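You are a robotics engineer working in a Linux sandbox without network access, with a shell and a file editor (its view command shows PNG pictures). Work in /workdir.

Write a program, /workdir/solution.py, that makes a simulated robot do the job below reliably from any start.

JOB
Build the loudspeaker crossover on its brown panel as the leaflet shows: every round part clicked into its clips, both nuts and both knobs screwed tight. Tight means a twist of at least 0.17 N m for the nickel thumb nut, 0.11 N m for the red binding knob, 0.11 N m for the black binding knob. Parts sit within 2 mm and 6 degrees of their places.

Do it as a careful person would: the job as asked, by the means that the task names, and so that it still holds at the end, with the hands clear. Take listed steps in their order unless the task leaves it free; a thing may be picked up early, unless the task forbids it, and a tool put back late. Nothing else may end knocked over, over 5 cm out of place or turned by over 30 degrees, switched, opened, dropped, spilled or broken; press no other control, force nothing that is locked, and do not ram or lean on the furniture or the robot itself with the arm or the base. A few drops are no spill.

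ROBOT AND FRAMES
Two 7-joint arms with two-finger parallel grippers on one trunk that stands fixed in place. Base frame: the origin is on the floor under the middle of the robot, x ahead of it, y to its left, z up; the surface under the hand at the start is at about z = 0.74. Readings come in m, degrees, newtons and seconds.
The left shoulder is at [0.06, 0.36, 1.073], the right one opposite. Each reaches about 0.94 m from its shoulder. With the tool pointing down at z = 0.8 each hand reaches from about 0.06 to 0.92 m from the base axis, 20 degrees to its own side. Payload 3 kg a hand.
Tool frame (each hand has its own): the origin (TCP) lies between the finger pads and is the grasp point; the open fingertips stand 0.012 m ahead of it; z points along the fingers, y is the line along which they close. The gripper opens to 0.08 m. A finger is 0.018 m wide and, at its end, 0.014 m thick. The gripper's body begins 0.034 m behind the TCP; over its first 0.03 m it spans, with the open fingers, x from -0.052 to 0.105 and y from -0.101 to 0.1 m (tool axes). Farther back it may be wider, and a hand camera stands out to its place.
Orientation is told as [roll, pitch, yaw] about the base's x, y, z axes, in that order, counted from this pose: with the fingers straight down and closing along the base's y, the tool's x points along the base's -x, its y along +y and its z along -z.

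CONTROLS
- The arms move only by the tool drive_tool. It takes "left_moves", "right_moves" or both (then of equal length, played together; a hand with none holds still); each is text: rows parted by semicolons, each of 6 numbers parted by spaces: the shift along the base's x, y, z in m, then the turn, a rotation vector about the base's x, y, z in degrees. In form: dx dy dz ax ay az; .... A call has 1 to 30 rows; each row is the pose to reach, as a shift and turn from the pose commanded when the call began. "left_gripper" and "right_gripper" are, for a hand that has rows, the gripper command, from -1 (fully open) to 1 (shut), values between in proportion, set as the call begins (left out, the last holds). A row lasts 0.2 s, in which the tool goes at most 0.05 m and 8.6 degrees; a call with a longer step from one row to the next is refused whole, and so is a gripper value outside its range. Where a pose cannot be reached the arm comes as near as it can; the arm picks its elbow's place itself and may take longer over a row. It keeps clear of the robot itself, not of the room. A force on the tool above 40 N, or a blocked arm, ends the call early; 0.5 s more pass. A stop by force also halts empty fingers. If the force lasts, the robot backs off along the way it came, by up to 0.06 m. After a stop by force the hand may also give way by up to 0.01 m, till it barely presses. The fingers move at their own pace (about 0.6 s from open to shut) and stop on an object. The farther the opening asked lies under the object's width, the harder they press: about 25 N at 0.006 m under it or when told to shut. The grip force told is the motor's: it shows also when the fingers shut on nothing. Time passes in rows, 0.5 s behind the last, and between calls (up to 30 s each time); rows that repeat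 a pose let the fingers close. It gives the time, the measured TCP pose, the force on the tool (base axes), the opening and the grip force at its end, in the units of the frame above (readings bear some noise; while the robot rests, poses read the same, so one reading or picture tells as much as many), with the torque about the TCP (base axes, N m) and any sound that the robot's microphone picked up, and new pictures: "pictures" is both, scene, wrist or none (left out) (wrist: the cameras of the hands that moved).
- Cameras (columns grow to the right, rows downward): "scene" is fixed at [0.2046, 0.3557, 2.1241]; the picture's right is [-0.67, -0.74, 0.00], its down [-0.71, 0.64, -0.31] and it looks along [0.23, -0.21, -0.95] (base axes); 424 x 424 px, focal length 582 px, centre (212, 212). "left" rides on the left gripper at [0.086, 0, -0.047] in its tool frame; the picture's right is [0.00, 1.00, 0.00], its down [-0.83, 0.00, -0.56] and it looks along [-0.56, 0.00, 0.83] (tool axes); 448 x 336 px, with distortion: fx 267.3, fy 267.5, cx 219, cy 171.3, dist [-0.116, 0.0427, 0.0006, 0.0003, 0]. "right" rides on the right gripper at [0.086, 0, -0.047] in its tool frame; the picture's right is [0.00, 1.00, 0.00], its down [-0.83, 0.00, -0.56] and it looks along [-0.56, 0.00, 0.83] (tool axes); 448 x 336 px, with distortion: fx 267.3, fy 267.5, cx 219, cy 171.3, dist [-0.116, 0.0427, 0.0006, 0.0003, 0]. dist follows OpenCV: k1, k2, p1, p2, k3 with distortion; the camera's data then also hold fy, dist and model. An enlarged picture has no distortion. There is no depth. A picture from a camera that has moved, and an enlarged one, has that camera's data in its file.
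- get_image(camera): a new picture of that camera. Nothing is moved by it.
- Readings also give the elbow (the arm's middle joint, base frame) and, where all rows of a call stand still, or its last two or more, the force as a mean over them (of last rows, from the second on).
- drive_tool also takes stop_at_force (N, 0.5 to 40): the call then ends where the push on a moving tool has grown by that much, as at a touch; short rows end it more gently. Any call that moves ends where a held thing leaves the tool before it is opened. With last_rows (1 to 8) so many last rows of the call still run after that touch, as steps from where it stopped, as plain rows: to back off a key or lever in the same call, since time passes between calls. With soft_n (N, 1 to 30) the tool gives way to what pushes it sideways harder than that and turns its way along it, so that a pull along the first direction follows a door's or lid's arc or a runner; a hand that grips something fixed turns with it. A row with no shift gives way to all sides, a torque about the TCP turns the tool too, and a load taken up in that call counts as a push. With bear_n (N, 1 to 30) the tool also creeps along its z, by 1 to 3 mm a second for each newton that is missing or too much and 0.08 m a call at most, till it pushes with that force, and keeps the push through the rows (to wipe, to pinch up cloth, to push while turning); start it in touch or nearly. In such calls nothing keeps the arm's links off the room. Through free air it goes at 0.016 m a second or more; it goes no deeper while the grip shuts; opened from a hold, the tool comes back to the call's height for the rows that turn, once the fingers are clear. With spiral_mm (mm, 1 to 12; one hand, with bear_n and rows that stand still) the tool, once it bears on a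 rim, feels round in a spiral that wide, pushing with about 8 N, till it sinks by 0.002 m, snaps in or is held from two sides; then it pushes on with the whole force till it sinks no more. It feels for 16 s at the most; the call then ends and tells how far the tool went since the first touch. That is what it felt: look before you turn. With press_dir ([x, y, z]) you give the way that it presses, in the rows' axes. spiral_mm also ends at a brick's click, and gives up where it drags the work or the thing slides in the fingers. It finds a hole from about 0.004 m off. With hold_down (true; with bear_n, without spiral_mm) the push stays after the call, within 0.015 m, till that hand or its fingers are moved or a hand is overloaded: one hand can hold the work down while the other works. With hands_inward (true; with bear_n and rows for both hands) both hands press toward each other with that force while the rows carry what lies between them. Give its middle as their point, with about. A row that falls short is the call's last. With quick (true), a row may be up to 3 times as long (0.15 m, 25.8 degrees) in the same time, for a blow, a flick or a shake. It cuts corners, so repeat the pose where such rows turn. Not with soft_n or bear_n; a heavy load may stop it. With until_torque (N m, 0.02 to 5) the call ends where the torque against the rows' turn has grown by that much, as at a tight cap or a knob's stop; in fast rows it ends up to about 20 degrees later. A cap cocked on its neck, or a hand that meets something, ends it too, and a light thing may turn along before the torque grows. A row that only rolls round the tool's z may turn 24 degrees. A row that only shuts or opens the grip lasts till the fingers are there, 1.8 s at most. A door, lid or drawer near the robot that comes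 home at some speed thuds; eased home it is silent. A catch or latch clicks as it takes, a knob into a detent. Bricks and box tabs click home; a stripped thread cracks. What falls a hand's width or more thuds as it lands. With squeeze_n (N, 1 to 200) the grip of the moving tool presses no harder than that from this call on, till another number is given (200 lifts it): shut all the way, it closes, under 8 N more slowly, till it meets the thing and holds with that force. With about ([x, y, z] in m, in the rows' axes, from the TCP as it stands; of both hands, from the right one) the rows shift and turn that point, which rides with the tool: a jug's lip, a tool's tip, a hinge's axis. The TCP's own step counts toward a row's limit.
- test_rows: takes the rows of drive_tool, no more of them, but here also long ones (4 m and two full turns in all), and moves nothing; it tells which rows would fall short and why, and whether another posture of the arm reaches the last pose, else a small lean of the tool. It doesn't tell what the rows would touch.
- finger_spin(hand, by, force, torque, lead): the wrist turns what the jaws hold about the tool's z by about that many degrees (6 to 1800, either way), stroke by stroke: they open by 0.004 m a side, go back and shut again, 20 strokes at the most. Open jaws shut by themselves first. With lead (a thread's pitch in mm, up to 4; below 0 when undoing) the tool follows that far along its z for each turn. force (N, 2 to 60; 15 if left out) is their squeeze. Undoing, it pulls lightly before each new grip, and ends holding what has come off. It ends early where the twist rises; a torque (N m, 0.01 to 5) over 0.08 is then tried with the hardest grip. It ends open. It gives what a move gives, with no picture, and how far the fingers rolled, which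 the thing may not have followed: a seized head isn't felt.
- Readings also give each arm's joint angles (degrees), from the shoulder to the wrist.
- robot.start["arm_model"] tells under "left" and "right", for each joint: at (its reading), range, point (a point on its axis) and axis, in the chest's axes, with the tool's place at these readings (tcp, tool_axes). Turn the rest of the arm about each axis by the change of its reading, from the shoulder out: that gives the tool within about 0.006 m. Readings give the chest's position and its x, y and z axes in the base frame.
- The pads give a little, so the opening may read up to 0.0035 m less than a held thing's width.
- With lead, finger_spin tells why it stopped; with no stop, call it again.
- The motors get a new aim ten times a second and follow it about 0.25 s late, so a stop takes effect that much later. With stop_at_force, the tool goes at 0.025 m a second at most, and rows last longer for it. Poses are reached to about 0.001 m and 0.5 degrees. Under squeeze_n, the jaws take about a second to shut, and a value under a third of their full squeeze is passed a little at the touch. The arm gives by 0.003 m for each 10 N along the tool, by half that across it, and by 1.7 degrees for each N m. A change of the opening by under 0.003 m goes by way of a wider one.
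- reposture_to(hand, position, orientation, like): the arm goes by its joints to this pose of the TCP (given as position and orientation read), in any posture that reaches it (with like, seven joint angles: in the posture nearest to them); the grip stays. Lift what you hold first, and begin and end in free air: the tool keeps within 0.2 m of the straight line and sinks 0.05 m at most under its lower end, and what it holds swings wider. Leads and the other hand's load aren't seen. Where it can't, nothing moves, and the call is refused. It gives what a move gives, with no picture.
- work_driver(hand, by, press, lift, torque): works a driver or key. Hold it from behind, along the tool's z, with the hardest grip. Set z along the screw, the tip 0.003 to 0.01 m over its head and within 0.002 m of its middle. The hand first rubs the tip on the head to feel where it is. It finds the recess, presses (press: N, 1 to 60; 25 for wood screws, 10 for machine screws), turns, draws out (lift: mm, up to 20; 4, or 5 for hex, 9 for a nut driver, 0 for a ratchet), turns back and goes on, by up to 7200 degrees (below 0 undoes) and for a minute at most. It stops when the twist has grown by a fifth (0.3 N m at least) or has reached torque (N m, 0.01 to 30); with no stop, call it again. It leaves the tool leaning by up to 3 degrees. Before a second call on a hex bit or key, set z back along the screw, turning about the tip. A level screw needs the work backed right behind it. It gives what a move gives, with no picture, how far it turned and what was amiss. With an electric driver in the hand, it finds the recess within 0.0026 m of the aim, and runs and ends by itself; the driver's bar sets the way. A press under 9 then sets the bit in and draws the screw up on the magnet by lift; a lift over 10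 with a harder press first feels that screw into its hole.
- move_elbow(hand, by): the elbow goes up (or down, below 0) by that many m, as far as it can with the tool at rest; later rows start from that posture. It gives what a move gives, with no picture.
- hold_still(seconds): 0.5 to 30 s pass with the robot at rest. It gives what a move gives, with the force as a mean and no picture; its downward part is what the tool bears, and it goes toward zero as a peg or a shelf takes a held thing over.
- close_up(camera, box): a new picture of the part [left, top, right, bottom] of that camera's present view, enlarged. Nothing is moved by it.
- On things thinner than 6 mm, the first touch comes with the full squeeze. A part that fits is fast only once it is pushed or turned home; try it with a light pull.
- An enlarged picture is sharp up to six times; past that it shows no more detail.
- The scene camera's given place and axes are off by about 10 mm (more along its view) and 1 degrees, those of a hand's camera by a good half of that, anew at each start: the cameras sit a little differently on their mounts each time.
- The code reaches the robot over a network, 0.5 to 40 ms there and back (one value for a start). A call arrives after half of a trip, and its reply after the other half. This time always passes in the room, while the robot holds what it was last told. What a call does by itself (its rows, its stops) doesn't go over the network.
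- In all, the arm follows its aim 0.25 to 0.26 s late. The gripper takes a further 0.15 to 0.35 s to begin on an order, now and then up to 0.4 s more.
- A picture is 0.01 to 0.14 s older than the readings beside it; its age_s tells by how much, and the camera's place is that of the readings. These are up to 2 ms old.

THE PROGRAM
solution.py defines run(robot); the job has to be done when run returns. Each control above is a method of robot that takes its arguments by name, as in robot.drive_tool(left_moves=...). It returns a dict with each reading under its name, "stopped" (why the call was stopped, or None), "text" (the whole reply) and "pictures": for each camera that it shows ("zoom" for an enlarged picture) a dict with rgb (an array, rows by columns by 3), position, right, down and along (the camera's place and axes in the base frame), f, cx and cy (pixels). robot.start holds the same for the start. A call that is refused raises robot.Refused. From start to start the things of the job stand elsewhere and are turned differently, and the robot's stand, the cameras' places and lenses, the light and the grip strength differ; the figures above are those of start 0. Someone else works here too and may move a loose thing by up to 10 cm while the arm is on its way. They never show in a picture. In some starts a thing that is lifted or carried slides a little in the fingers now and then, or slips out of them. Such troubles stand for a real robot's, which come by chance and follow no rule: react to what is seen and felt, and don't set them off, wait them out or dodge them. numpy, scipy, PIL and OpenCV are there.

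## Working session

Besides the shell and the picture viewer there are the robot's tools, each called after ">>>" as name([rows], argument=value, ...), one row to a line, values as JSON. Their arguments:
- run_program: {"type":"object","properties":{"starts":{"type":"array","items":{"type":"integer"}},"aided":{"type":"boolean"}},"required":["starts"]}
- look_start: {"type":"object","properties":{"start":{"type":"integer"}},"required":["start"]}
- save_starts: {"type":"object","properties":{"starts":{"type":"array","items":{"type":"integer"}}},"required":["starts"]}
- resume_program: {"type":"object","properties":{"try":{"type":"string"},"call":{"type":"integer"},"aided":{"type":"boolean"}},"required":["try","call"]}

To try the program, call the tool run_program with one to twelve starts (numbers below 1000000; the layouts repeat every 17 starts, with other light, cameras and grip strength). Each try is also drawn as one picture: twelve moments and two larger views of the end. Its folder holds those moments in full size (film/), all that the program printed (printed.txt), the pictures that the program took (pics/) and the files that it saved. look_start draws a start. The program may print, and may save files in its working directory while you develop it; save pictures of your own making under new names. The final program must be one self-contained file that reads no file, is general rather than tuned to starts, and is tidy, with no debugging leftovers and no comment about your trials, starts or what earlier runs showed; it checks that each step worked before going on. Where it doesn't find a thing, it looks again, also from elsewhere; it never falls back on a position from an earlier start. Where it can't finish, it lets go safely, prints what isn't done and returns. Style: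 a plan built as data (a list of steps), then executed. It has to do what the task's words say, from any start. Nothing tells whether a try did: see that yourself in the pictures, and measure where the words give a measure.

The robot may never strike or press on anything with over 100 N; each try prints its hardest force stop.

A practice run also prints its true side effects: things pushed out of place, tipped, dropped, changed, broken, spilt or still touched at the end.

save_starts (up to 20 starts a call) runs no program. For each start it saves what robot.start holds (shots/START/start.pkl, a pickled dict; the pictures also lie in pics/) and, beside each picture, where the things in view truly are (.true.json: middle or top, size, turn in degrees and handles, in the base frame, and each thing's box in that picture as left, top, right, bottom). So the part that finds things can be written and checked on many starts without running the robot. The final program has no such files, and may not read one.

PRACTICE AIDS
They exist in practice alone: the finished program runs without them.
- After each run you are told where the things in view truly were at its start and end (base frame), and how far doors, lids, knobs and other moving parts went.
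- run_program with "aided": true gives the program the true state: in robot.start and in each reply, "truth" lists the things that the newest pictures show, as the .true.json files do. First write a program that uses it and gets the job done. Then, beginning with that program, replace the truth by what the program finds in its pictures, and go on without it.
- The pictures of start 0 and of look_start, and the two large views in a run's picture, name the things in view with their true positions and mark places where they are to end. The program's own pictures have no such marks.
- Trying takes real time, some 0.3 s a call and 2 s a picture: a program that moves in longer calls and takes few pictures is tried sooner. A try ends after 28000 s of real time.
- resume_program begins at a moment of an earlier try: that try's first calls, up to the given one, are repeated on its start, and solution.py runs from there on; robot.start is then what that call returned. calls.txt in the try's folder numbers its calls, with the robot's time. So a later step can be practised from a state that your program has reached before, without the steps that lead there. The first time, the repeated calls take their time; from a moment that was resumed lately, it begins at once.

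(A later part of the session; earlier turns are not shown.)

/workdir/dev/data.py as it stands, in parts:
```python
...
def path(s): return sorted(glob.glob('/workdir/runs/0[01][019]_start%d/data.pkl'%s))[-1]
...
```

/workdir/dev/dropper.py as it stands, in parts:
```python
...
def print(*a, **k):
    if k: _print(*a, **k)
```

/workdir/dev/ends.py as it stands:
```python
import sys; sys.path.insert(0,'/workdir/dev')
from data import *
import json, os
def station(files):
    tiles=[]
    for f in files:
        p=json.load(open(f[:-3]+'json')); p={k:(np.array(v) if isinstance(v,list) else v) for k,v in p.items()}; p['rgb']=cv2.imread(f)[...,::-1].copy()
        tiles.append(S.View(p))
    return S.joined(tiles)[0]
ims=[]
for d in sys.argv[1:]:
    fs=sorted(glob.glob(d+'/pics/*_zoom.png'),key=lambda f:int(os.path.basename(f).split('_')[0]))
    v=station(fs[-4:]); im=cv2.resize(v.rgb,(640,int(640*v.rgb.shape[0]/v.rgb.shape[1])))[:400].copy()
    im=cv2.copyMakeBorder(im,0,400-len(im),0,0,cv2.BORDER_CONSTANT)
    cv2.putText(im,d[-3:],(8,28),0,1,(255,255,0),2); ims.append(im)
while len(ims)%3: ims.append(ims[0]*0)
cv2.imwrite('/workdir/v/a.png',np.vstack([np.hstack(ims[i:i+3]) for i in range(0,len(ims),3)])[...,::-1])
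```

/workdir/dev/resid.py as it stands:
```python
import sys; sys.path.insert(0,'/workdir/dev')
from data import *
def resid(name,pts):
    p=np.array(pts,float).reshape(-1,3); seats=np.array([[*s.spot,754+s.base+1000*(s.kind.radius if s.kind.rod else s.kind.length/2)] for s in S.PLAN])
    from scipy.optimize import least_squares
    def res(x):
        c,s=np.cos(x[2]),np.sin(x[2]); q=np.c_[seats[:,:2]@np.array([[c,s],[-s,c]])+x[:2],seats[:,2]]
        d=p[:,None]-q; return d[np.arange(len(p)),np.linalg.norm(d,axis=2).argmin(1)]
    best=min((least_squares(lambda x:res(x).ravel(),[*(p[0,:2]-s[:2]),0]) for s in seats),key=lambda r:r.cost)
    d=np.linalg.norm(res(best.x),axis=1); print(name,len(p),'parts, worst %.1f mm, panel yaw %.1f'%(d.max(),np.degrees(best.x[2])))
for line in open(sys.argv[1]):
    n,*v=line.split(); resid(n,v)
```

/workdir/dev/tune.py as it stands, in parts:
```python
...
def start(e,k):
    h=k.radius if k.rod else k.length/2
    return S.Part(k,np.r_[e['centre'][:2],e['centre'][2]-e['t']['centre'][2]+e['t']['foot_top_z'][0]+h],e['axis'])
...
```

```bash
cd /workdir && cat > solution.py <<'EOF'
def run(robot):
    print(robot.start.get('stopped'))
    print('\n'.join(l for l in robot.start['text'].splitlines() if 'joint' not in l and 'chest' not in l and 'elbow' not in l))
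EOF
sed -n 395,474p /tmp/solution_final.py; sed -n 2036,2085p /tmp/solution_final.py
```

```text
        rise = (away * along).sum(-1)
        out = np.sqrt((away ** 2).sum(-1) - rise ** 2)
        return WRIST_REACH - np.hypot(rise, out - WRIST_OFFSET)

    def strain(self, places, axes):
        """A cost on poses near the end of the arm's reach or of the wrist's range."""
        away = (places - self.shoulder) * [1, 1, 0]
        distance = np.linalg.norm(away, axis=-1)
        forward = np.degrees(np.arctan2((axes[..., 2] * away).sum(-1) / distance, -axes[..., 2, 2]))
        slack, wrist = self.slack(places, axes), np.abs(self.wrist_turn(places, axes) + 45)
        barred = (slack < 0.012) | (wrist > 145) | (forward > np.maximum(15 + 100 * (distance - 0.5), 5))
        across = np.maximum(-self.outward * places[..., 1] - 0.2, 0)
        cramped = np.maximum(0.04 - slack, 0) + np.maximum(0.45 - distance, 0) / 3
        return BARRED * barred + 60 * (cramped + across) + (np.maximum(wrist - 70, 0) / 60) ** 2

    def within_reach(self, place, axes):
        """The place, drawn toward the shoulder as far as it takes to reach it."""
        lack = max(0.02 - self.slack(np.asarray(place), axes), 0)
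        return place + 1.1 * lack * unit((self.shoulder - place) * [1, 1, 0])

    def way(self, place, axes, length, angle):
        """Poses [place, lean, yaw] from here to there, that turn the wrist the way round which its range allows."""
        lean, yaw = lean_and_yaw(self.axes)
        near = self.bearing(self.place) + self.outward * self.joints[6]
        start = np.r_[self.place, lean, near + wrap(yaw - near)]
        end = np.r_[place, lean_and_yaw(axes)[0], self.bearing(place) + self.outward * self.wrist_turn(place, axes)]
        count = max(np.linalg.norm((end - start)[:3]) / length, np.linalg.norm((end - start)[3:]) / angle, 1)
        return np.linspace(start, end, math.ceil(count) + 1)

    def move(self, place, axes=None, brisk=False, **options):
        """A move through free air."""
        poses = self.way(np.asarray(place), self.axes if axes is None else axes, *((0.07, 18) if brisk else (0.03, 8)))
        batch = 9 if brisk and abs(poses[-1, 6] - poses[0, 6]) > 160 else 20
        for first in range(0, len(poses) - 1, batch):
            base, *ahead = poses[first:first + batch + 1]
            rows = [np.r_[pose[:3] - base[:3], turn_between(leaning(base), leaning(pose))] for pose in ahead]
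            if brisk:
                rows, options['quick'] = rows + rows[-1:] * (first + batch + 1 >= len(poses)), True
            stop = self.drive(rows, **options)['stopped']
            if stop:
                why = 'lost what it held' if 'left the tool' in stop else 'was stopped on its way'
                raise Trouble('the %s arm %s' % (self.side, why))

    def drift(self, place, axes):
        """The shift and turn to a pose nearby, less those that are too fine for the joints."""
        by = np.r_[place - self.place, turn_between(self.axes, axes)]
        return by * (np.abs(by) > np.repeat([0.00035, 0.35], 3))

    def settle(self, place, axes, within=0.0005):
        """Brings the tool to a pose nearby as exactly as it goes."""
        for _ in range(5):
            by = self.drift(place, axes)
            aside = np.linalg.norm(np.cross(by[:3], axes[:, 2]))
            if aside < within and np.abs(by[:3]).max() < 0.002 and np.linalg.norm(by[3:]) < 0.7:
                return
            count = math.ceil(max(np.linalg.norm(by[:3]) / 0.01, np.linalg.norm(by[3:]) / 6))
            self.drive(np.linspace(0, by, count + 1)[1:])
        by = self.drift(place, axes)
        if np.linalg.norm(by[:3]) > 0.003 or np.linalg.norm(by[3:]) > 3:
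            raise Trouble('the %s arm falls short of its aim' % self.side)

    def creep(self, place, axes, way, stride, pace, force):
        """Feels its way to a pose, putting its drift right after each stride. Tells whether it met something."""
        unloaded = self.force
        for _ in range(math.ceil((place - self.place) @ way / stride) + 1):
            left = (place - self.place) @ way
            if left < 0.0005:
                break
            by = 0.8 * self.drift(place - left * way, axes) + np.r_[min(left, stride) * way, 0, 0, 0]
            count = math.ceil(max(np.linalg.norm(by[:3]) / pace, np.linalg.norm(by[3:]) / 4))
            reply = self.drive(np.linspace(0, by, count + 1)[1:], stop_at_force=force)
            if reply['stopped'] or (unloaded - self.force) @ way > force:
                return True
        return False

    def tare(self):
        """Takes the force on the tool, as it stands free, for no load."""
        self.shift(np.zeros(3), rest=2)
        self.unloaded = self.force

    def attempt(self, step):
        """One try at a step. A part that is not held well is only set down, to be taken in a better way."""
        self.take(step)
        if self.started(step) and self.held_well(step):
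            pose = next_seat(self.arm, self.held, step.seated(self.panel))
            self.arm.tare()
        else:
            pose = self.line_up(step)
        if not pose:
            self.set_down()
            return
        felt = getattr(self, step.action)(step, pose)
        self.let_go()
        if step.twist:
            self.arm.raise_elbow()
        self.inspect(step, self.over(step) if step.twist else pose, felt)
        self.done.append(step)

    def over(self, step, bite=None):
        """An easy pose of the hand at a part in its place, with the fingertips that far past the part's middle."""
        usual = Part(step.kind, (FINGERTIP - (bite or step.kind.bite)) * UP, AHEAD if step.kind.rod else -UP)
        return best_seat(self.room(), self.arm, usual, step.seated(self.panel))

    def carry_out(self, step):
        """Does one step of the plan and checks it; tries again where it goes wrong."""
        self.tried, self.hunts, troubles, upset = [], list(HUNTS), [], False
        self.phantoms = [replace(peg, kind=step.kind) for peg in self.pegs if peg.kind is not step.kind]
        self.sounds.clear()
        for _ in range(ATTEMPTS):
            try:
                if upset:
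                    self.recover(step)
                    beneath = [other for other in self.done if other.spot == step.spot]
                    if beneath and not any(map(self.on_post, self.loose)) and self.came_off(beneath[-1]):
                        return
                    if len(troubles) % 4 == 0:
                        self.survey()
                upset = False
                if step not in self.done:
                    self.attempt(step)
                if step in self.done:
                    self.press_home(step)
                    print('The %s is %s.' % (step.kind.name, OUTCOME[step.action]))
                    return
            except MISHAPS as error:
                print('Trying again: %s.' % error)
                troubles, upset = troubles + [error], True
                if 'thud' in self.sounds and len(troubles) > 3 and not self.held:
                    raise Trouble('something was heard to fall, and the %s is not to be found' % step.kind.name)
                if not (self.held or self.hunts or any(part.kind is step.kind for part in self.loose)):
```

>>> resume_program(try="039_start129", call=567)

```text
start 129: the program ran to its end; ended at 502 s after 0 calls; force stops 1, the hardest at 40 N; side effects: xo core is still touched; picture: runs/041_start129/film.png
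truly, at the start (base frame, m): large air coil middle [0.725, -0.25, 0.762], turned 110.0 degrees; clamp disc middle [0.607, -0.213, 0.762], turned -90.0 degrees; small air coil middle [0.692, -0.137, 0.75], turned 37.0 degrees; clamp disc middle [0.607, -0.301, 0.762], turned -90.0 degrees; red post collar middle [0.435, -0.131, 0.744], turned 152.0 degrees; black post collar middle [0.568, -0.363, 0.744], turned 166.0 degrees; green power resistor middle [0.75, 0.305, 0.747], turned -160.0 degrees; blue film capacitor middle [0.736, -0.039, 0.748], turned -34.0 degrees; white speaker fuse middle [0.534, 0.232, 0.759], turned -156.0 degrees; yellow film capacitor middle [0.418, 0.21, 0.753], turned -165.0 degrees; red tweeter capacitor middle [0.412, 0.362, 0.75], turned 45.0 degrees; green power resistor middle [0.694, 0.189, 0.759], turned -55.0 degrees; iron-cored coil middle [0.725, 0.108, 0.752], turned -88.0 degrees; nickel thumb nut middle [0.414, -0.004, 0.747], turned -79.0 degrees; nickel thumb nut middle [0.504, -0.356, 0.747], turned -91.0 degrees; red binding knob middle [0.418, -0.267, 0.749], turned -14.0 degrees
truly, at the end (base frame, m): large air coil middle [0.725, -0.25, 0.762], turned 110.0 degrees; clamp disc middle [0.607, -0.213, 0.762], turned -90.0 degrees; small air coil middle [0.692, -0.137, 0.75], turned 37.0 degrees; clamp disc middle [0.607, -0.301, 0.762], turned -90.0 degrees; red post collar middle [0.435, -0.131, 0.744], turned 152.0 degrees; black post collar middle [0.568, -0.363, 0.744], turned 166.0 degrees; green power resistor middle [0.534, -0.097, 0.766], turned 90.0 degrees; blue film capacitor middle [0.503, -0.01, 0.767], turned 90.0 degrees; white speaker fuse middle [0.497, -0.097, 0.766], turned -90.0 degrees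; yellow film capacitor middle [0.418, 0.21, 0.753], turned -165.0 degrees; green power resistor middle [0.571, -0.096, 0.766], turned -90.0 degrees; iron-cored coil middle [0.498, 0.076, 0.771], turned -90.0 degrees; nickel thumb nut middle [0.414, -0.004, 0.747], turned -79.0 degrees; nickel thumb nut middle [0.504, -0.356, 0.747], turned -91.0 degrees; red binding knob middle [0.418, -0.267, 0.749], turned -14.0 degrees; black binding knob middle [0.434, -0.181, 0.749], turned 155.0 degrees
None
time_s: 501.6
left_position: [0.4983, 0.0755, 0.7782]
left_orientation: [0.3, -0.4, -89.9]
left_wrist_force: [-2.9, 0.9, 13.9]
left_mean force: [-2.87, 1.18, 13.71]
left_torque: [0.13, 0.07, -0.05]
left_grip_width: 0.0234
left_finger_force: 27.7
right_position: [0.3313, -0.4989, 1.0205]
right_orientation: [0.4, -0.2, 0.2]
right_wrist_force: [0.2, -0.4, 1.0]
right_mean force: [-0.07, -0.05, -0.15]
right_torque: [0.01, 0.02, 0.01]
right_grip_width: 0.0218
right_finger_force: 0.1
stops so far: 1, the hardest at 40 N
```

```bash
cd /workdir && awk '$2>100 && $2<396 && $4!="close_up" {printf "%s:%s:%s ", $1,$2,substr($4,1,2)}' runs/039_start129/calls.txt; echo
```

```text
197:101.0:dr 198:102.0:ho 203:103.7:dr 204:104.7:ho 209:106.4:dr 210:107.4:ho 215:140.5:dr 216:141.6:dr 217:144.5:re 218:145.8:dr 219:146.8:ho 221:149.5:dr 222:150.5:ho 224:151.9:dr 225:152.8:dr 226:154.3:dr 227:155.8:dr 228:156.9:dr 229:158.9:dr 230:160.4:dr 231:161.6:dr 232:162.5:dr 233:165.3:dr 234:166.3:ho 236:169.0:dr 237:170.0:ho 239:171.5:dr 240:173.0:dr 241:174.1:ho 243:176.7:dr 244:177.7:ho 246:179.3:dr 247:180.0:dr 248:180.9:dr 249:181.6:dr 250:183.1:dr 251:184.2:dr 252:185.5:dr 253:186.8:dr 254:187.8:ho 256:188.6:dr 257:189.8:dr 258:190.5:dr 259:192.8:dr 260:195.7:dr 261:196.7:ho 267:198.4:dr 268:199.4:ho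 270:200.2:dr 271:200.9:dr 272:201.6:dr 273:202.7:dr 274:204.0:dr 275:205.3:dr 276:206.6:dr 277:207.9:dr 278:209.2:dr 279:210.5:dr 280:211.8:dr 281:213.1:dr 282:214.4:dr 283:215.7:dr 284:217.3:dr 285:218.4:dr 286:219.3:dr 287:220.3:ho 289:221.3:dr 290:222.3:ho 296:224.7:dr 297:227.0:dr 298:227.7:dr 299:228.7:ho 301:229.7:dr 302:230.7:ho 304:232.3:dr 305:233.2:dr 306:234.7:dr 307:236.0:dr 308:237.5:dr 309:238.6:dr 310:239.6:ho 312:240.7:dr 313:242.0:dr 314:242.7:dr 315:245.2:dr 316:248.1:dr 317:249.3:dr 318:250.3:ho 324:251.8:dr 325:252.8:ho 327:254.0:dr 328:255.3:dr 329:256.6:dr 330:257.9:dr 331:259.2:dr 332:260.6:dr 333:261.9:dr 334:263.2:dr 335:264.5:dr 336:265.8:dr 337:267.1:dr 338:268.4:dr 339:269.7:dr 340:271.0:dr 341:272.3:dr 342:273.6:dr 343:275.1:dr 344:277.4:dr 345:278.5:dr 346:279.4:dr 347:280.4:ho 349:283.1:dr 350:284.1:ho 356:286.0:dr 357:287.9:dr 358:288.6:dr 359:289.6:ho 361:292.2:dr 362:293.2:ho 364:294.7:dr 365:295.6:dr 366:296.5:dr 367:297.2:dr 368:298.7:dr 369:299.8:dr 370:301.1:dr 371:302.4:dr 372:303.4:ho 374:304.2:dr 375:306.2:dr 376:306.9:dr 377:309.0:dr 378:312.0:dr 379:313.0:ho 385:314.6:dr 386:315.6:ho 388:316.3:dr 389:317.4:dr 390:318.7:dr 391:320.1:dr 392:321.4:dr 393:322.7:dr 394:324.0:dr 395:325.3:dr 396:326.6:dr 397:327.9:dr 398:329.2:dr 399:330.5:dr 400:332.0:dr 401:333.1:dr 402:334.1:dr 403:335.1:ho 405:336.1:dr 406:337.1:ho 412:341.0:dr 413:344.2:re 414:345.9:dr 415:346.9:ho 417:348.0:dr 418:349.0:ho 420:350.6:dr 421:351.5:dr 422:353.0:dr 423:354.5:dr 424:356.0:dr 425:357.1:dr 426:358.1:ho 428:359.1:dr 429:362.0:dr 430:362.9:dr 431:364.6:dr 432:367.5:dr 433:368.5:ho 439:370.1:dr 440:371.1:ho 442:371.9:dr 443:372.6:dr 444:373.7:dr 445:375.0:dr 446:376.3:dr 447:377.6:dr 448:379.0:dr 449:380.3:dr 450:381.6:dr 451:382.9:dr 452:384.2:dr 453:385.5:dr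 454:386.8:dr 455:388.1:dr 456:389.6:dr 457:390.7:dr 458:392.2:dr 459:393.2:ho 461:395.8:dr 
```

>>> resume_program(try="039_start129", call=229)

```text
start 129: the program ran to its end; ended at 159 s after 0 calls; force stops 1, the hardest at 40 N; side effects: xo fuse is still touched; picture: runs/042_start129/film.png
truly, at the start (base frame, m): large air coil middle [0.725, -0.25, 0.762], turned 110.0 degrees; clamp disc middle [0.607, -0.213, 0.762], turned -90.0 degrees; small air coil middle [0.692, -0.137, 0.75], turned 37.0 degrees; clamp disc middle [0.607, -0.301, 0.762], turned -90.0 degrees; red post collar middle [0.435, -0.131, 0.744], turned 152.0 degrees; black post collar middle [0.568, -0.363, 0.744], turned 166.0 degrees; green power resistor middle [0.75, 0.305, 0.747], turned -160.0 degrees; blue film capacitor middle [0.736, -0.039, 0.748], turned -34.0 degrees; white speaker fuse middle [0.534, 0.232, 0.759], turned -156.0 degrees; yellow film capacitor middle [0.418, 0.21, 0.753], turned -165.0 degrees; red tweeter capacitor middle [0.412, 0.362, 0.75], turned 45.0 degrees; green power resistor middle [0.694, 0.189, 0.759], turned -55.0 degrees; iron-cored coil middle [0.725, 0.108, 0.752], turned -88.0 degrees; nickel thumb nut middle [0.414, -0.004, 0.747], turned -79.0 degrees; nickel thumb nut middle [0.504, -0.356, 0.747], turned -91.0 degrees; red binding knob middle [0.418, -0.267, 0.749], turned -14.0 degrees
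truly, at the end (base frame, m): large air coil middle [0.725, -0.25, 0.762], turned 110.0 degrees; clamp disc middle [0.607, -0.213, 0.762], turned -90.0 degrees; small air coil middle [0.692, -0.137, 0.75], turned 37.0 degrees; clamp disc middle [0.607, -0.301, 0.762], turned -90.0 degrees; red post collar middle [0.435, -0.131, 0.744], turned 152.0 degrees; black post collar middle [0.568, -0.363, 0.744], turned 166.0 degrees; green power resistor middle [0.75, 0.305, 0.747], turned -160.0 degrees; blue film capacitor middle [0.736, -0.039, 0.748], turned -34.0 degrees; white speaker fuse middle [0.535, 0.231, 0.759], turned -159.0 degrees; yellow film capacitor middle [0.418, 0.21, 0.753], turned -165.0 degrees; red tweeter capacitor middle [0.412, 0.362, 0.75], turned 45.0 degrees; green power resistor middle [0.694, 0.189, 0.759], turned -55.0 degrees; iron-cored coil middle [0.725, 0.108, 0.752], turned -88.0 degrees; nickel thumb nut middle [0.414, -0.004, 0.747], turned -79.0 degrees; nickel thumb nut middle [0.504, -0.356, 0.747], turned -91.0 degrees; red binding knob middle [0.418, -0.267, 0.749], turned -14.0 degrees
stopped in row 1 (left hand): the force on the tool passed its limit at 40 N (the readings are from after the stop); the commanded pose is now the measured one
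time_s: 158.9
left_position: [0.5285, 0.226, 0.7804]
left_orientation: [11.0, 28.7, 29.0]
left_wrist_force: [2.8, -0.3, 5.1]
left_mean force: [0.08, -0.26, 2.24]
left_torque: [-0.01, -0.05, 0.01]
left_grip_width: 0.0002
left_finger_force: 21.8
right_position: [0.3307, -0.4996, 1.0178]
right_orientation: [-0.2, 0.3, 0.0]
right_wrist_force: [0.2, -0.4, 1.0]
right_mean force: [-0.06, -0.04, -0.11]
right_torque: [0.01, 0.02, 0.01]
right_grip_width: 0.0799
right_finger_force: 0.1
stops so far: 1, the hardest at 40 N
stopped in row 1 (left hand): the force on the tool passed its limit at 40 N (the readings are from after the stop); the commanded pose is now the measured one
```

>>> resume_program(try="039_start129", call=344)

```text
start 129: the program ran to its end; ended at 277 s after 0 calls; force stops 1, the hardest at 40 N; side effects: none; picture: runs/043_start129/film.png
truly, at the start (base frame, m): large air coil middle [0.725, -0.25, 0.762], turned 110.0 degrees; clamp disc middle [0.607, -0.213, 0.762], turned -90.0 degrees; small air coil middle [0.692, -0.137, 0.75], turned 37.0 degrees; clamp disc middle [0.607, -0.301, 0.762], turned -90.0 degrees; red post collar middle [0.435, -0.131, 0.744], turned 152.0 degrees; black post collar middle [0.568, -0.363, 0.744], turned 166.0 degrees; green power resistor middle [0.75, 0.305, 0.747], turned -160.0 degrees; blue film capacitor middle [0.736, -0.039, 0.748], turned -34.0 degrees; white speaker fuse middle [0.534, 0.232, 0.759], turned -156.0 degrees; yellow film capacitor middle [0.418, 0.21, 0.753], turned -165.0 degrees; red tweeter capacitor middle [0.412, 0.362, 0.75], turned 45.0 degrees; green power resistor middle [0.694, 0.189, 0.759], turned -55.0 degrees; iron-cored coil middle [0.725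, 0.108, 0.752], turned -88.0 degrees; nickel thumb nut middle [0.414, -0.004, 0.747], turned -79.0 degrees; nickel thumb nut middle [0.504, -0.356, 0.747], turned -91.0 degrees; red binding knob middle [0.418, -0.267, 0.749], turned -14.0 degrees
truly, at the end (base frame, m): clamp disc middle [0.607, -0.213, 0.762], turned -90.0 degrees; small air coil middle [0.692, -0.137, 0.75], turned 37.0 degrees; clamp disc middle [0.607, -0.301, 0.762], turned -90.0 degrees; red post collar middle [0.435, -0.131, 0.744], turned 152.0 degrees; black post collar middle [0.568, -0.363, 0.744], turned 166.0 degrees; green power resistor middle [0.533, -0.097, 0.766], turned 90.0 degrees; blue film capacitor middle [0.736, -0.039, 0.748], turned -34.0 degrees; white speaker fuse middle [0.496, -0.096, 0.766], turned -90.0 degrees; yellow film capacitor middle [0.418, 0.21, 0.753], turned -165.0 degrees; red tweeter capacitor middle [0.412, 0.362, 0.75], turned 45.0 degrees; green power resistor middle [0.694, 0.189, 0.759], turned -55.0 degrees; iron-cored coil middle [0.725, 0.108, 0.752], turned -88.0 degrees; nickel thumb nut middle [0.414, -0.004, 0.747], turned -79.0 degrees; nickel thumb nut middle [0.504, -0.356, 0.747], turned -91.0 degrees; red binding knob middle [0.418, -0.267, 0.749], turned -14.0 degrees; black binding knob middle [0.434, -0.181, 0.749], turned 155.0 degrees
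None
time_s: 276.7
left_position: [0.5328, -0.0972, 0.7677]
left_orientation: [0.6, -0.8, -90.1]
left_wrist_force: [0.8, -0.4, -0.4]
left_mean force: [0.43, -0.06, 0.23]
left_torque: [-0.03, -0.01, 0.02]
left_grip_width: 0.021
left_finger_force: 0.1
right_position: [0.3307, -0.4996, 1.0178]
right_orientation: [-0.2, 0.3, 0.0]
right_wrist_force: [0.2, -0.4, 1.0]
right_mean force: [-0.06, -0.04, -0.13]
right_torque: [0.01, 0.02, 0.01]
right_grip_width: 0.0799
right_finger_force: 0.1
stops so far: 1, the hardest at 40 N
```

```bash
cd /workdir && cp /tmp/solution_final.py solution.py && md5sum solution.py runs/039_start129/solution.py && python3 dev/lint.py
```

```text
67c36c33c3be254e182b64d49757a4be  solution.py
67c36c33c3be254e182b64d49757a4be  runs/039_start129/solution.py
```

>>> run_program(starts=[137])

```text
start 137: the program ran to its end; ended at 2174 s after 2118 calls; force stops 0; side effects: none; picture: runs/044_start137/film.png
truly, at the start (base frame, m): large air coil middle [0.673, -0.197, 0.765], turned -151.0 degrees; clamp disc middle [0.607, -0.113, 0.762], turned -90.0 degrees; small air coil middle [0.743, -0.105, 0.75], turned 13.0 degrees; clamp disc middle [0.607, -0.201, 0.762], turned -90.0 degrees; black post collar middle [0.381, 0.139, 0.744], turned 170.0 degrees; green power resistor middle [0.41, 0.321, 0.747], turned 7.0 degrees; blue film capacitor middle [0.699, 0.127, 0.748], turned 30.0 degrees; white speaker fuse middle [0.725, 0.192, 0.747], turned -36.0 degrees; yellow film capacitor middle [0.593, 0.449, 0.753], turned 93.0 degrees; red tweeter capacitor middle [0.737, 0.319, 0.756], turned 169.0 degrees; green power resistor middle [0.663, 0.274, 0.759], turned -90.0 degrees; iron-cored coil middle [0.728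, 0.387, 0.752], turned 91.0 degrees; nickel thumb nut middle [0.522, -0.264, 0.747], turned -165.0 degrees; nickel thumb nut middle [0.465, -0.237, 0.75], turned -35.0 degrees; red binding knob middle [0.746, -0.015, 0.749], turned -60.0 degrees; black binding knob middle [0.734, -0.154, 0.749], turned 178.0 degrees
truly, at the end (base frame, m): large air coil middle [0.606, 0.176, 0.767], turned 84.0 degrees; clamp disc middle [0.606, 0.176, 0.782], turned -66.0 degrees; small air coil middle [0.609, 0.096, 0.764], turned 19.0 degrees; clamp disc middle [0.61, 0.096, 0.776], turned -90.0 degrees; red post collar middle [0.615, 0.028, 0.758], turned -5.0 degrees; black post collar middle [0.614, -0.018, 0.758], turned -15.0 degrees; green power resistor middle [0.532, 0.002, 0.766], turned -91.0 degrees; blue film capacitor middle [0.502, 0.089, 0.767], turned 89.0 degrees; white speaker fuse middle [0.495, 0.003, 0.766], turned -91.0 degrees; yellow film capacitor middle [0.546, 0.174, 0.772], turned 89.0 degrees; red tweeter capacitor middle [0.55, 0.088, 0.769], turned 89.0 degrees; green power resistor middle [0.569, 0.002, 0.766], turned -91.0 degrees; iron-cored coil middle [0.499, 0.175, 0.771], turned 89.0 degrees; nickel thumb nut middle [0.607, 0.176, 0.792], turned -59.0 degrees; nickel thumb nut middle [0.61, 0.096, 0.786], turned 144.0 degrees; red binding knob middle [0.615, 0.027, 0.771], turned 134.0 degrees
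The white speaker fuse is in its clips.
The green power resistor is in its clips.
The green power resistor is in its clips.
The blue film capacitor is in its clips.
The red tweeter capacitor is in its clips.
Trying again: the left arm lost what it held.
Trying again: the iron-cored coil is not where it was seen.
Trying again: the fingers met something beside the iron-cored coil.
Trying again: the fingers met something beside the iron-cored coil.
Trying again: the fingers met something beside the iron-cored coil.
Trying again: the fingers met something beside the iron-cored coil.
Trying again: the fingers met something beside the iron-cored coil.
Trying again: the fingers met something beside the iron-cored coil.
Trying again: the fingers met something beside the iron-cored coil.
Trying again: the fingers met something beside the iron-cored coil.
Trying again: the fingers met something beside the iron-cored coil.
Trying again: the fingers met something beside the iron-cored coil.
Trying again: the fingers met something beside the iron-cored coil.
Trying again: the fingers shut to 0 mm, not on the iron-cored coil.
The iron-cored coil is in its clips.
The yellow film capacitor is in its clips.
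The black post collar is down on its post.
The red post collar is down on its post.
The black binding knob is screwed tight.
The red binding knob is screwed tight.
The large air coil is down on its post.
The small air coil is down on its post.
The clamp disc is down on its post.
The clamp disc is down on its post.
The nickel thumb nut is screwed tight.
The nickel thumb nut is screwed tight.
The crossover is built.
```

```bash
cd /workdir && md5sum solution.py && python3 dev/ends.py runs/044_start137 && echo "137 606 176 767 606 176 782 609 96 764 610 96 776 615 28 758 614 -18 758 532 2 766 502 89 767 495 3 766 546 174 772 550 88 769 569 2 766 499 175 771 607 176 792 610 96 786 615 27 771" > /tmp/ends044.txt && python3 dev/resid.py /tmp/ends044.txt; for d in runs/038_start1* runs/039_start1* runs/044_start137; do echo "$d lost=$(grep -c -E 'lost what|slipped|dropped|fell' $d/printed.txt) retries=$(grep -c 'Trying again' $d/printed.txt) unclick=$(grep -c unclicked $d/printed.txt) unsure=$(grep -c -i 'not sure' $d/printed.txt) $(tail -1 $d/printed.txt)"; done; cat runs/038_start12[7-8]/printed.txt runs/039_start1*/printed.txt runs/044_start137/printed.txt | grep -E 'Trying|unclicked' | sort | uniq -c
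```

```text
67c36c33c3be254e182b64d49757a4be  solution.py
137 16 parts, worst 0.8 mm, panel yaw -0.6
runs/038_start120 lost=2 retries=2 unclick=0 unsure=0 The crossover is built.
runs/038_start121 lost=1 retries=1 unclick=0 unsure=0 The crossover is built.
runs/038_start122 lost=2 retries=2 unclick=0 unsure=0 The crossover is built.
runs/038_start123 lost=0 retries=2 unclick=0 unsure=0 The crossover is built.
runs/038_start124 lost=0 retries=1 unclick=0 unsure=0 The crossover is built.
runs/038_start125 lost=0 retries=0 unclick=0 unsure=0 The crossover is built.
runs/038_start126 lost=0 retries=1 unclick=0 unsure=0 The crossover is built.
runs/038_start127 lost=2 retries=2 unclick=0 unsure=0 The crossover is built.
runs/038_start128 lost=1 retries=1 unclick=0 unsure=0 The crossover is built.
runs/039_start129 lost=1 retries=2 unclick=1 unsure=0 The crossover is built.
runs/039_start130 lost=2 retries=4 unclick=0 unsure=0 The crossover is built.
runs/039_start131 lost=0 retries=3 unclick=0 unsure=0 The crossover is built.
runs/039_start132 lost=0 retries=0 unclick=0 unsure=0 The crossover is built.
runs/039_start133 lost=1 retries=1 unclick=0 unsure=0 The crossover is built.
runs/039_start134 lost=0 retries=0 unclick=0 unsure=0 The crossover is built.
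runs/039_start135 lost=0 retries=1 unclick=0 unsure=0 The crossover is built.
runs/039_start136 lost=3 retries=7 unclick=0 unsure=0 The crossover is built.
runs/044_start137 lost=1 retries=14 unclick=0 unsure=0 The crossover is built.
      1 A part has come unclicked; pressing on the iron-cored coil.
      1 Trying again: the black post collar is not where it was seen.
      1 Trying again: the fingers met something beside the green power resistor.
     11 Trying again: the fingers met something beside the iron-cored coil.
      1 Trying again: the fingers shut to 0 mm, not on the black post collar.
      1 Trying again: the fingers shut to 0 mm, not on the iron-cored coil.
      4 Trying again: the fingers shut to 0 mm, not on the white speaker fuse.
      1 Trying again: the green power resistor has slipped in the fingers.
      1 Trying again: the iron-cored coil is not where it was seen.
      4 Trying again: the left arm lost what it held.
      1 Trying again: the nickel thumb nut has slipped in the fingers.
      5 Trying again: the right arm lost what it held.
      4 Trying again: the white speaker fuse is not where it was seen.
```

View /workdir/runs/044_start137/film.png

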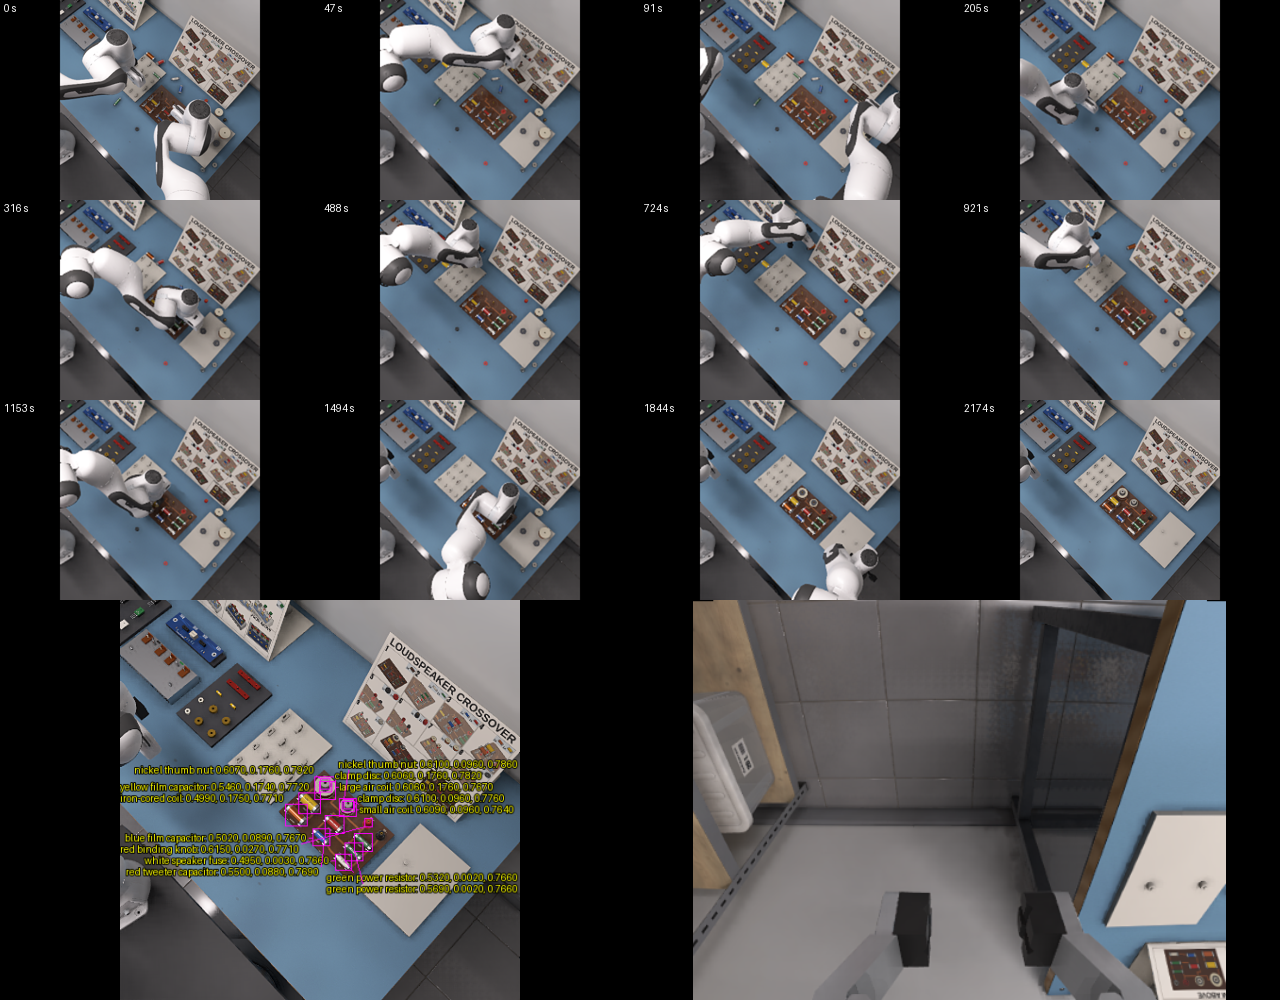

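```bash
cd /workdir && ls runs/044_start137/pics | grep png | wc -l && python3 - <<'EOF'
import glob,os,json,cv2,numpy as np
d='runs/044_start137'
calls={int(l.split()[0]):(float(l.split()[1]),l.split()[3]) for l in open(d+'/calls.txt')}
pics=[n for n,(t,k) in sorted(calls.items()) if k in('close_up','get_image')]
fs=sorted([f for f in glob.glob(d+'/pics/*.png')],key=lambda f:int(os.path.basename(f).split('_')[0]))
print(len(pics),len(fs),[os.path.basename(f) for f in fs[:6]],os.path.basename(fs[-1]))
fs=fs[len(fs)-len(pics):]
sel=[(calls[n][0],f) for n,f in zip(pics,fs) if 470<calls[n][0]<1120 and 'zoom' in f]
single=[(t,f) for i,(t,f) in enumerate(sel) if all(abs(t-u)>0.8 for j,(u,_) in enumerate(sel) if j!=i)]
print(len(sel),len(single))
pick=[single[i] for i in np.linspace(0,len(single)-1,15).astype(int)]
ims=[]
for t,f in pick:
    im=cv2.resize(cv2.imread(f),(384,288)); cv2.putText(im,'%.0f s'%t,(6,24),0,0.8,(0,255,255),2); ims.append(im)
a=cv2.imread('v/a.png')[:400,:640]; a=cv2.copyMakeBorder(a,0,0,0,1920-640,cv2.BORDER_CONSTANT)
cv2.imwrite('v/b137.png',np.vstack([np.hstack(ims[i:i+5]) for i in (0,5,10)]+[a]))
EOF
```

```text
694
691 694 ['000_scene.png', '000_left.png', '000_right.png', '004_left.png', '008_left.png', '009_zoom.png'] 2185_zoom.png
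288 38
```

View /workdir/v/b137.png

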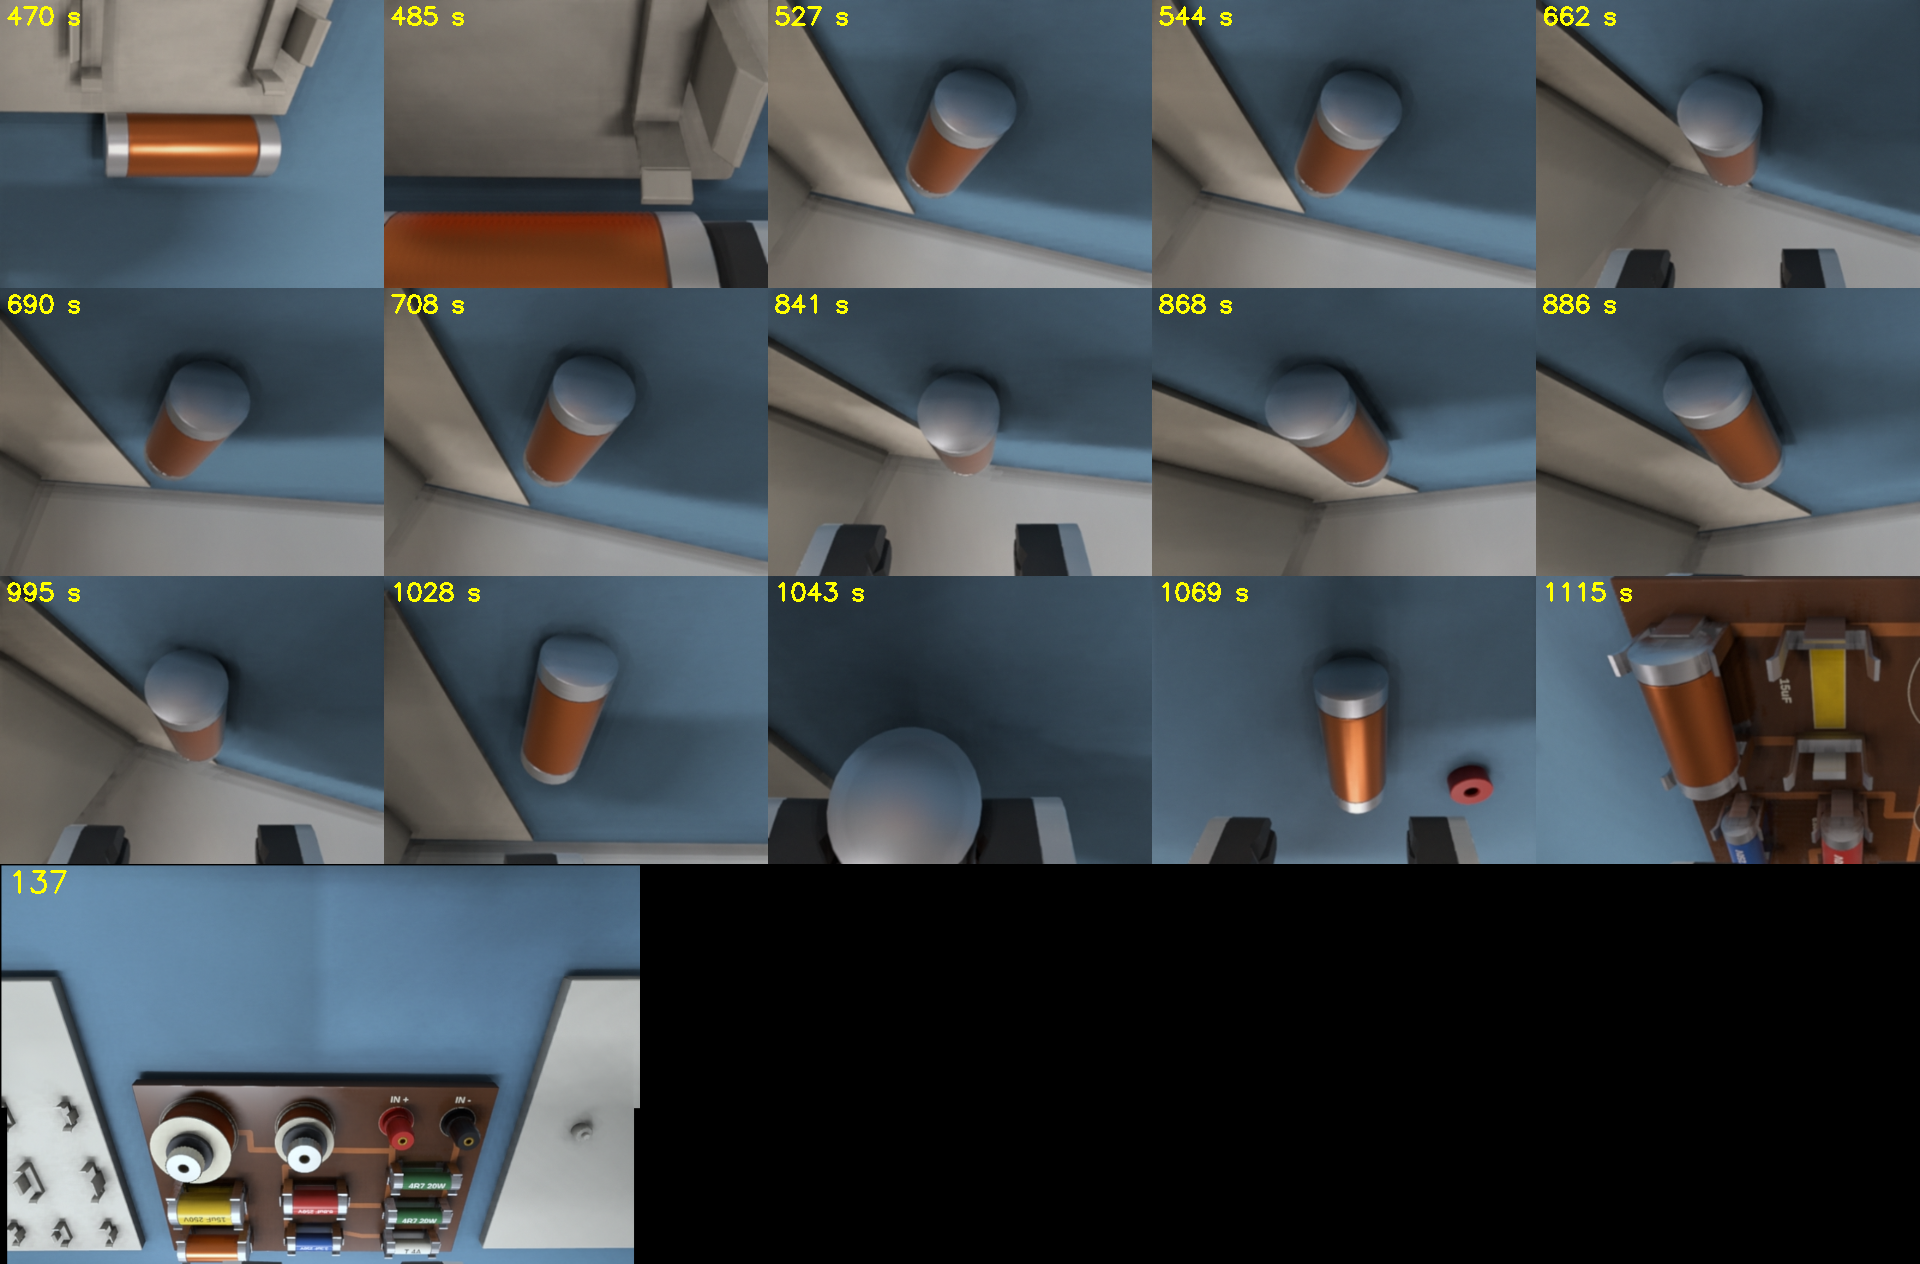

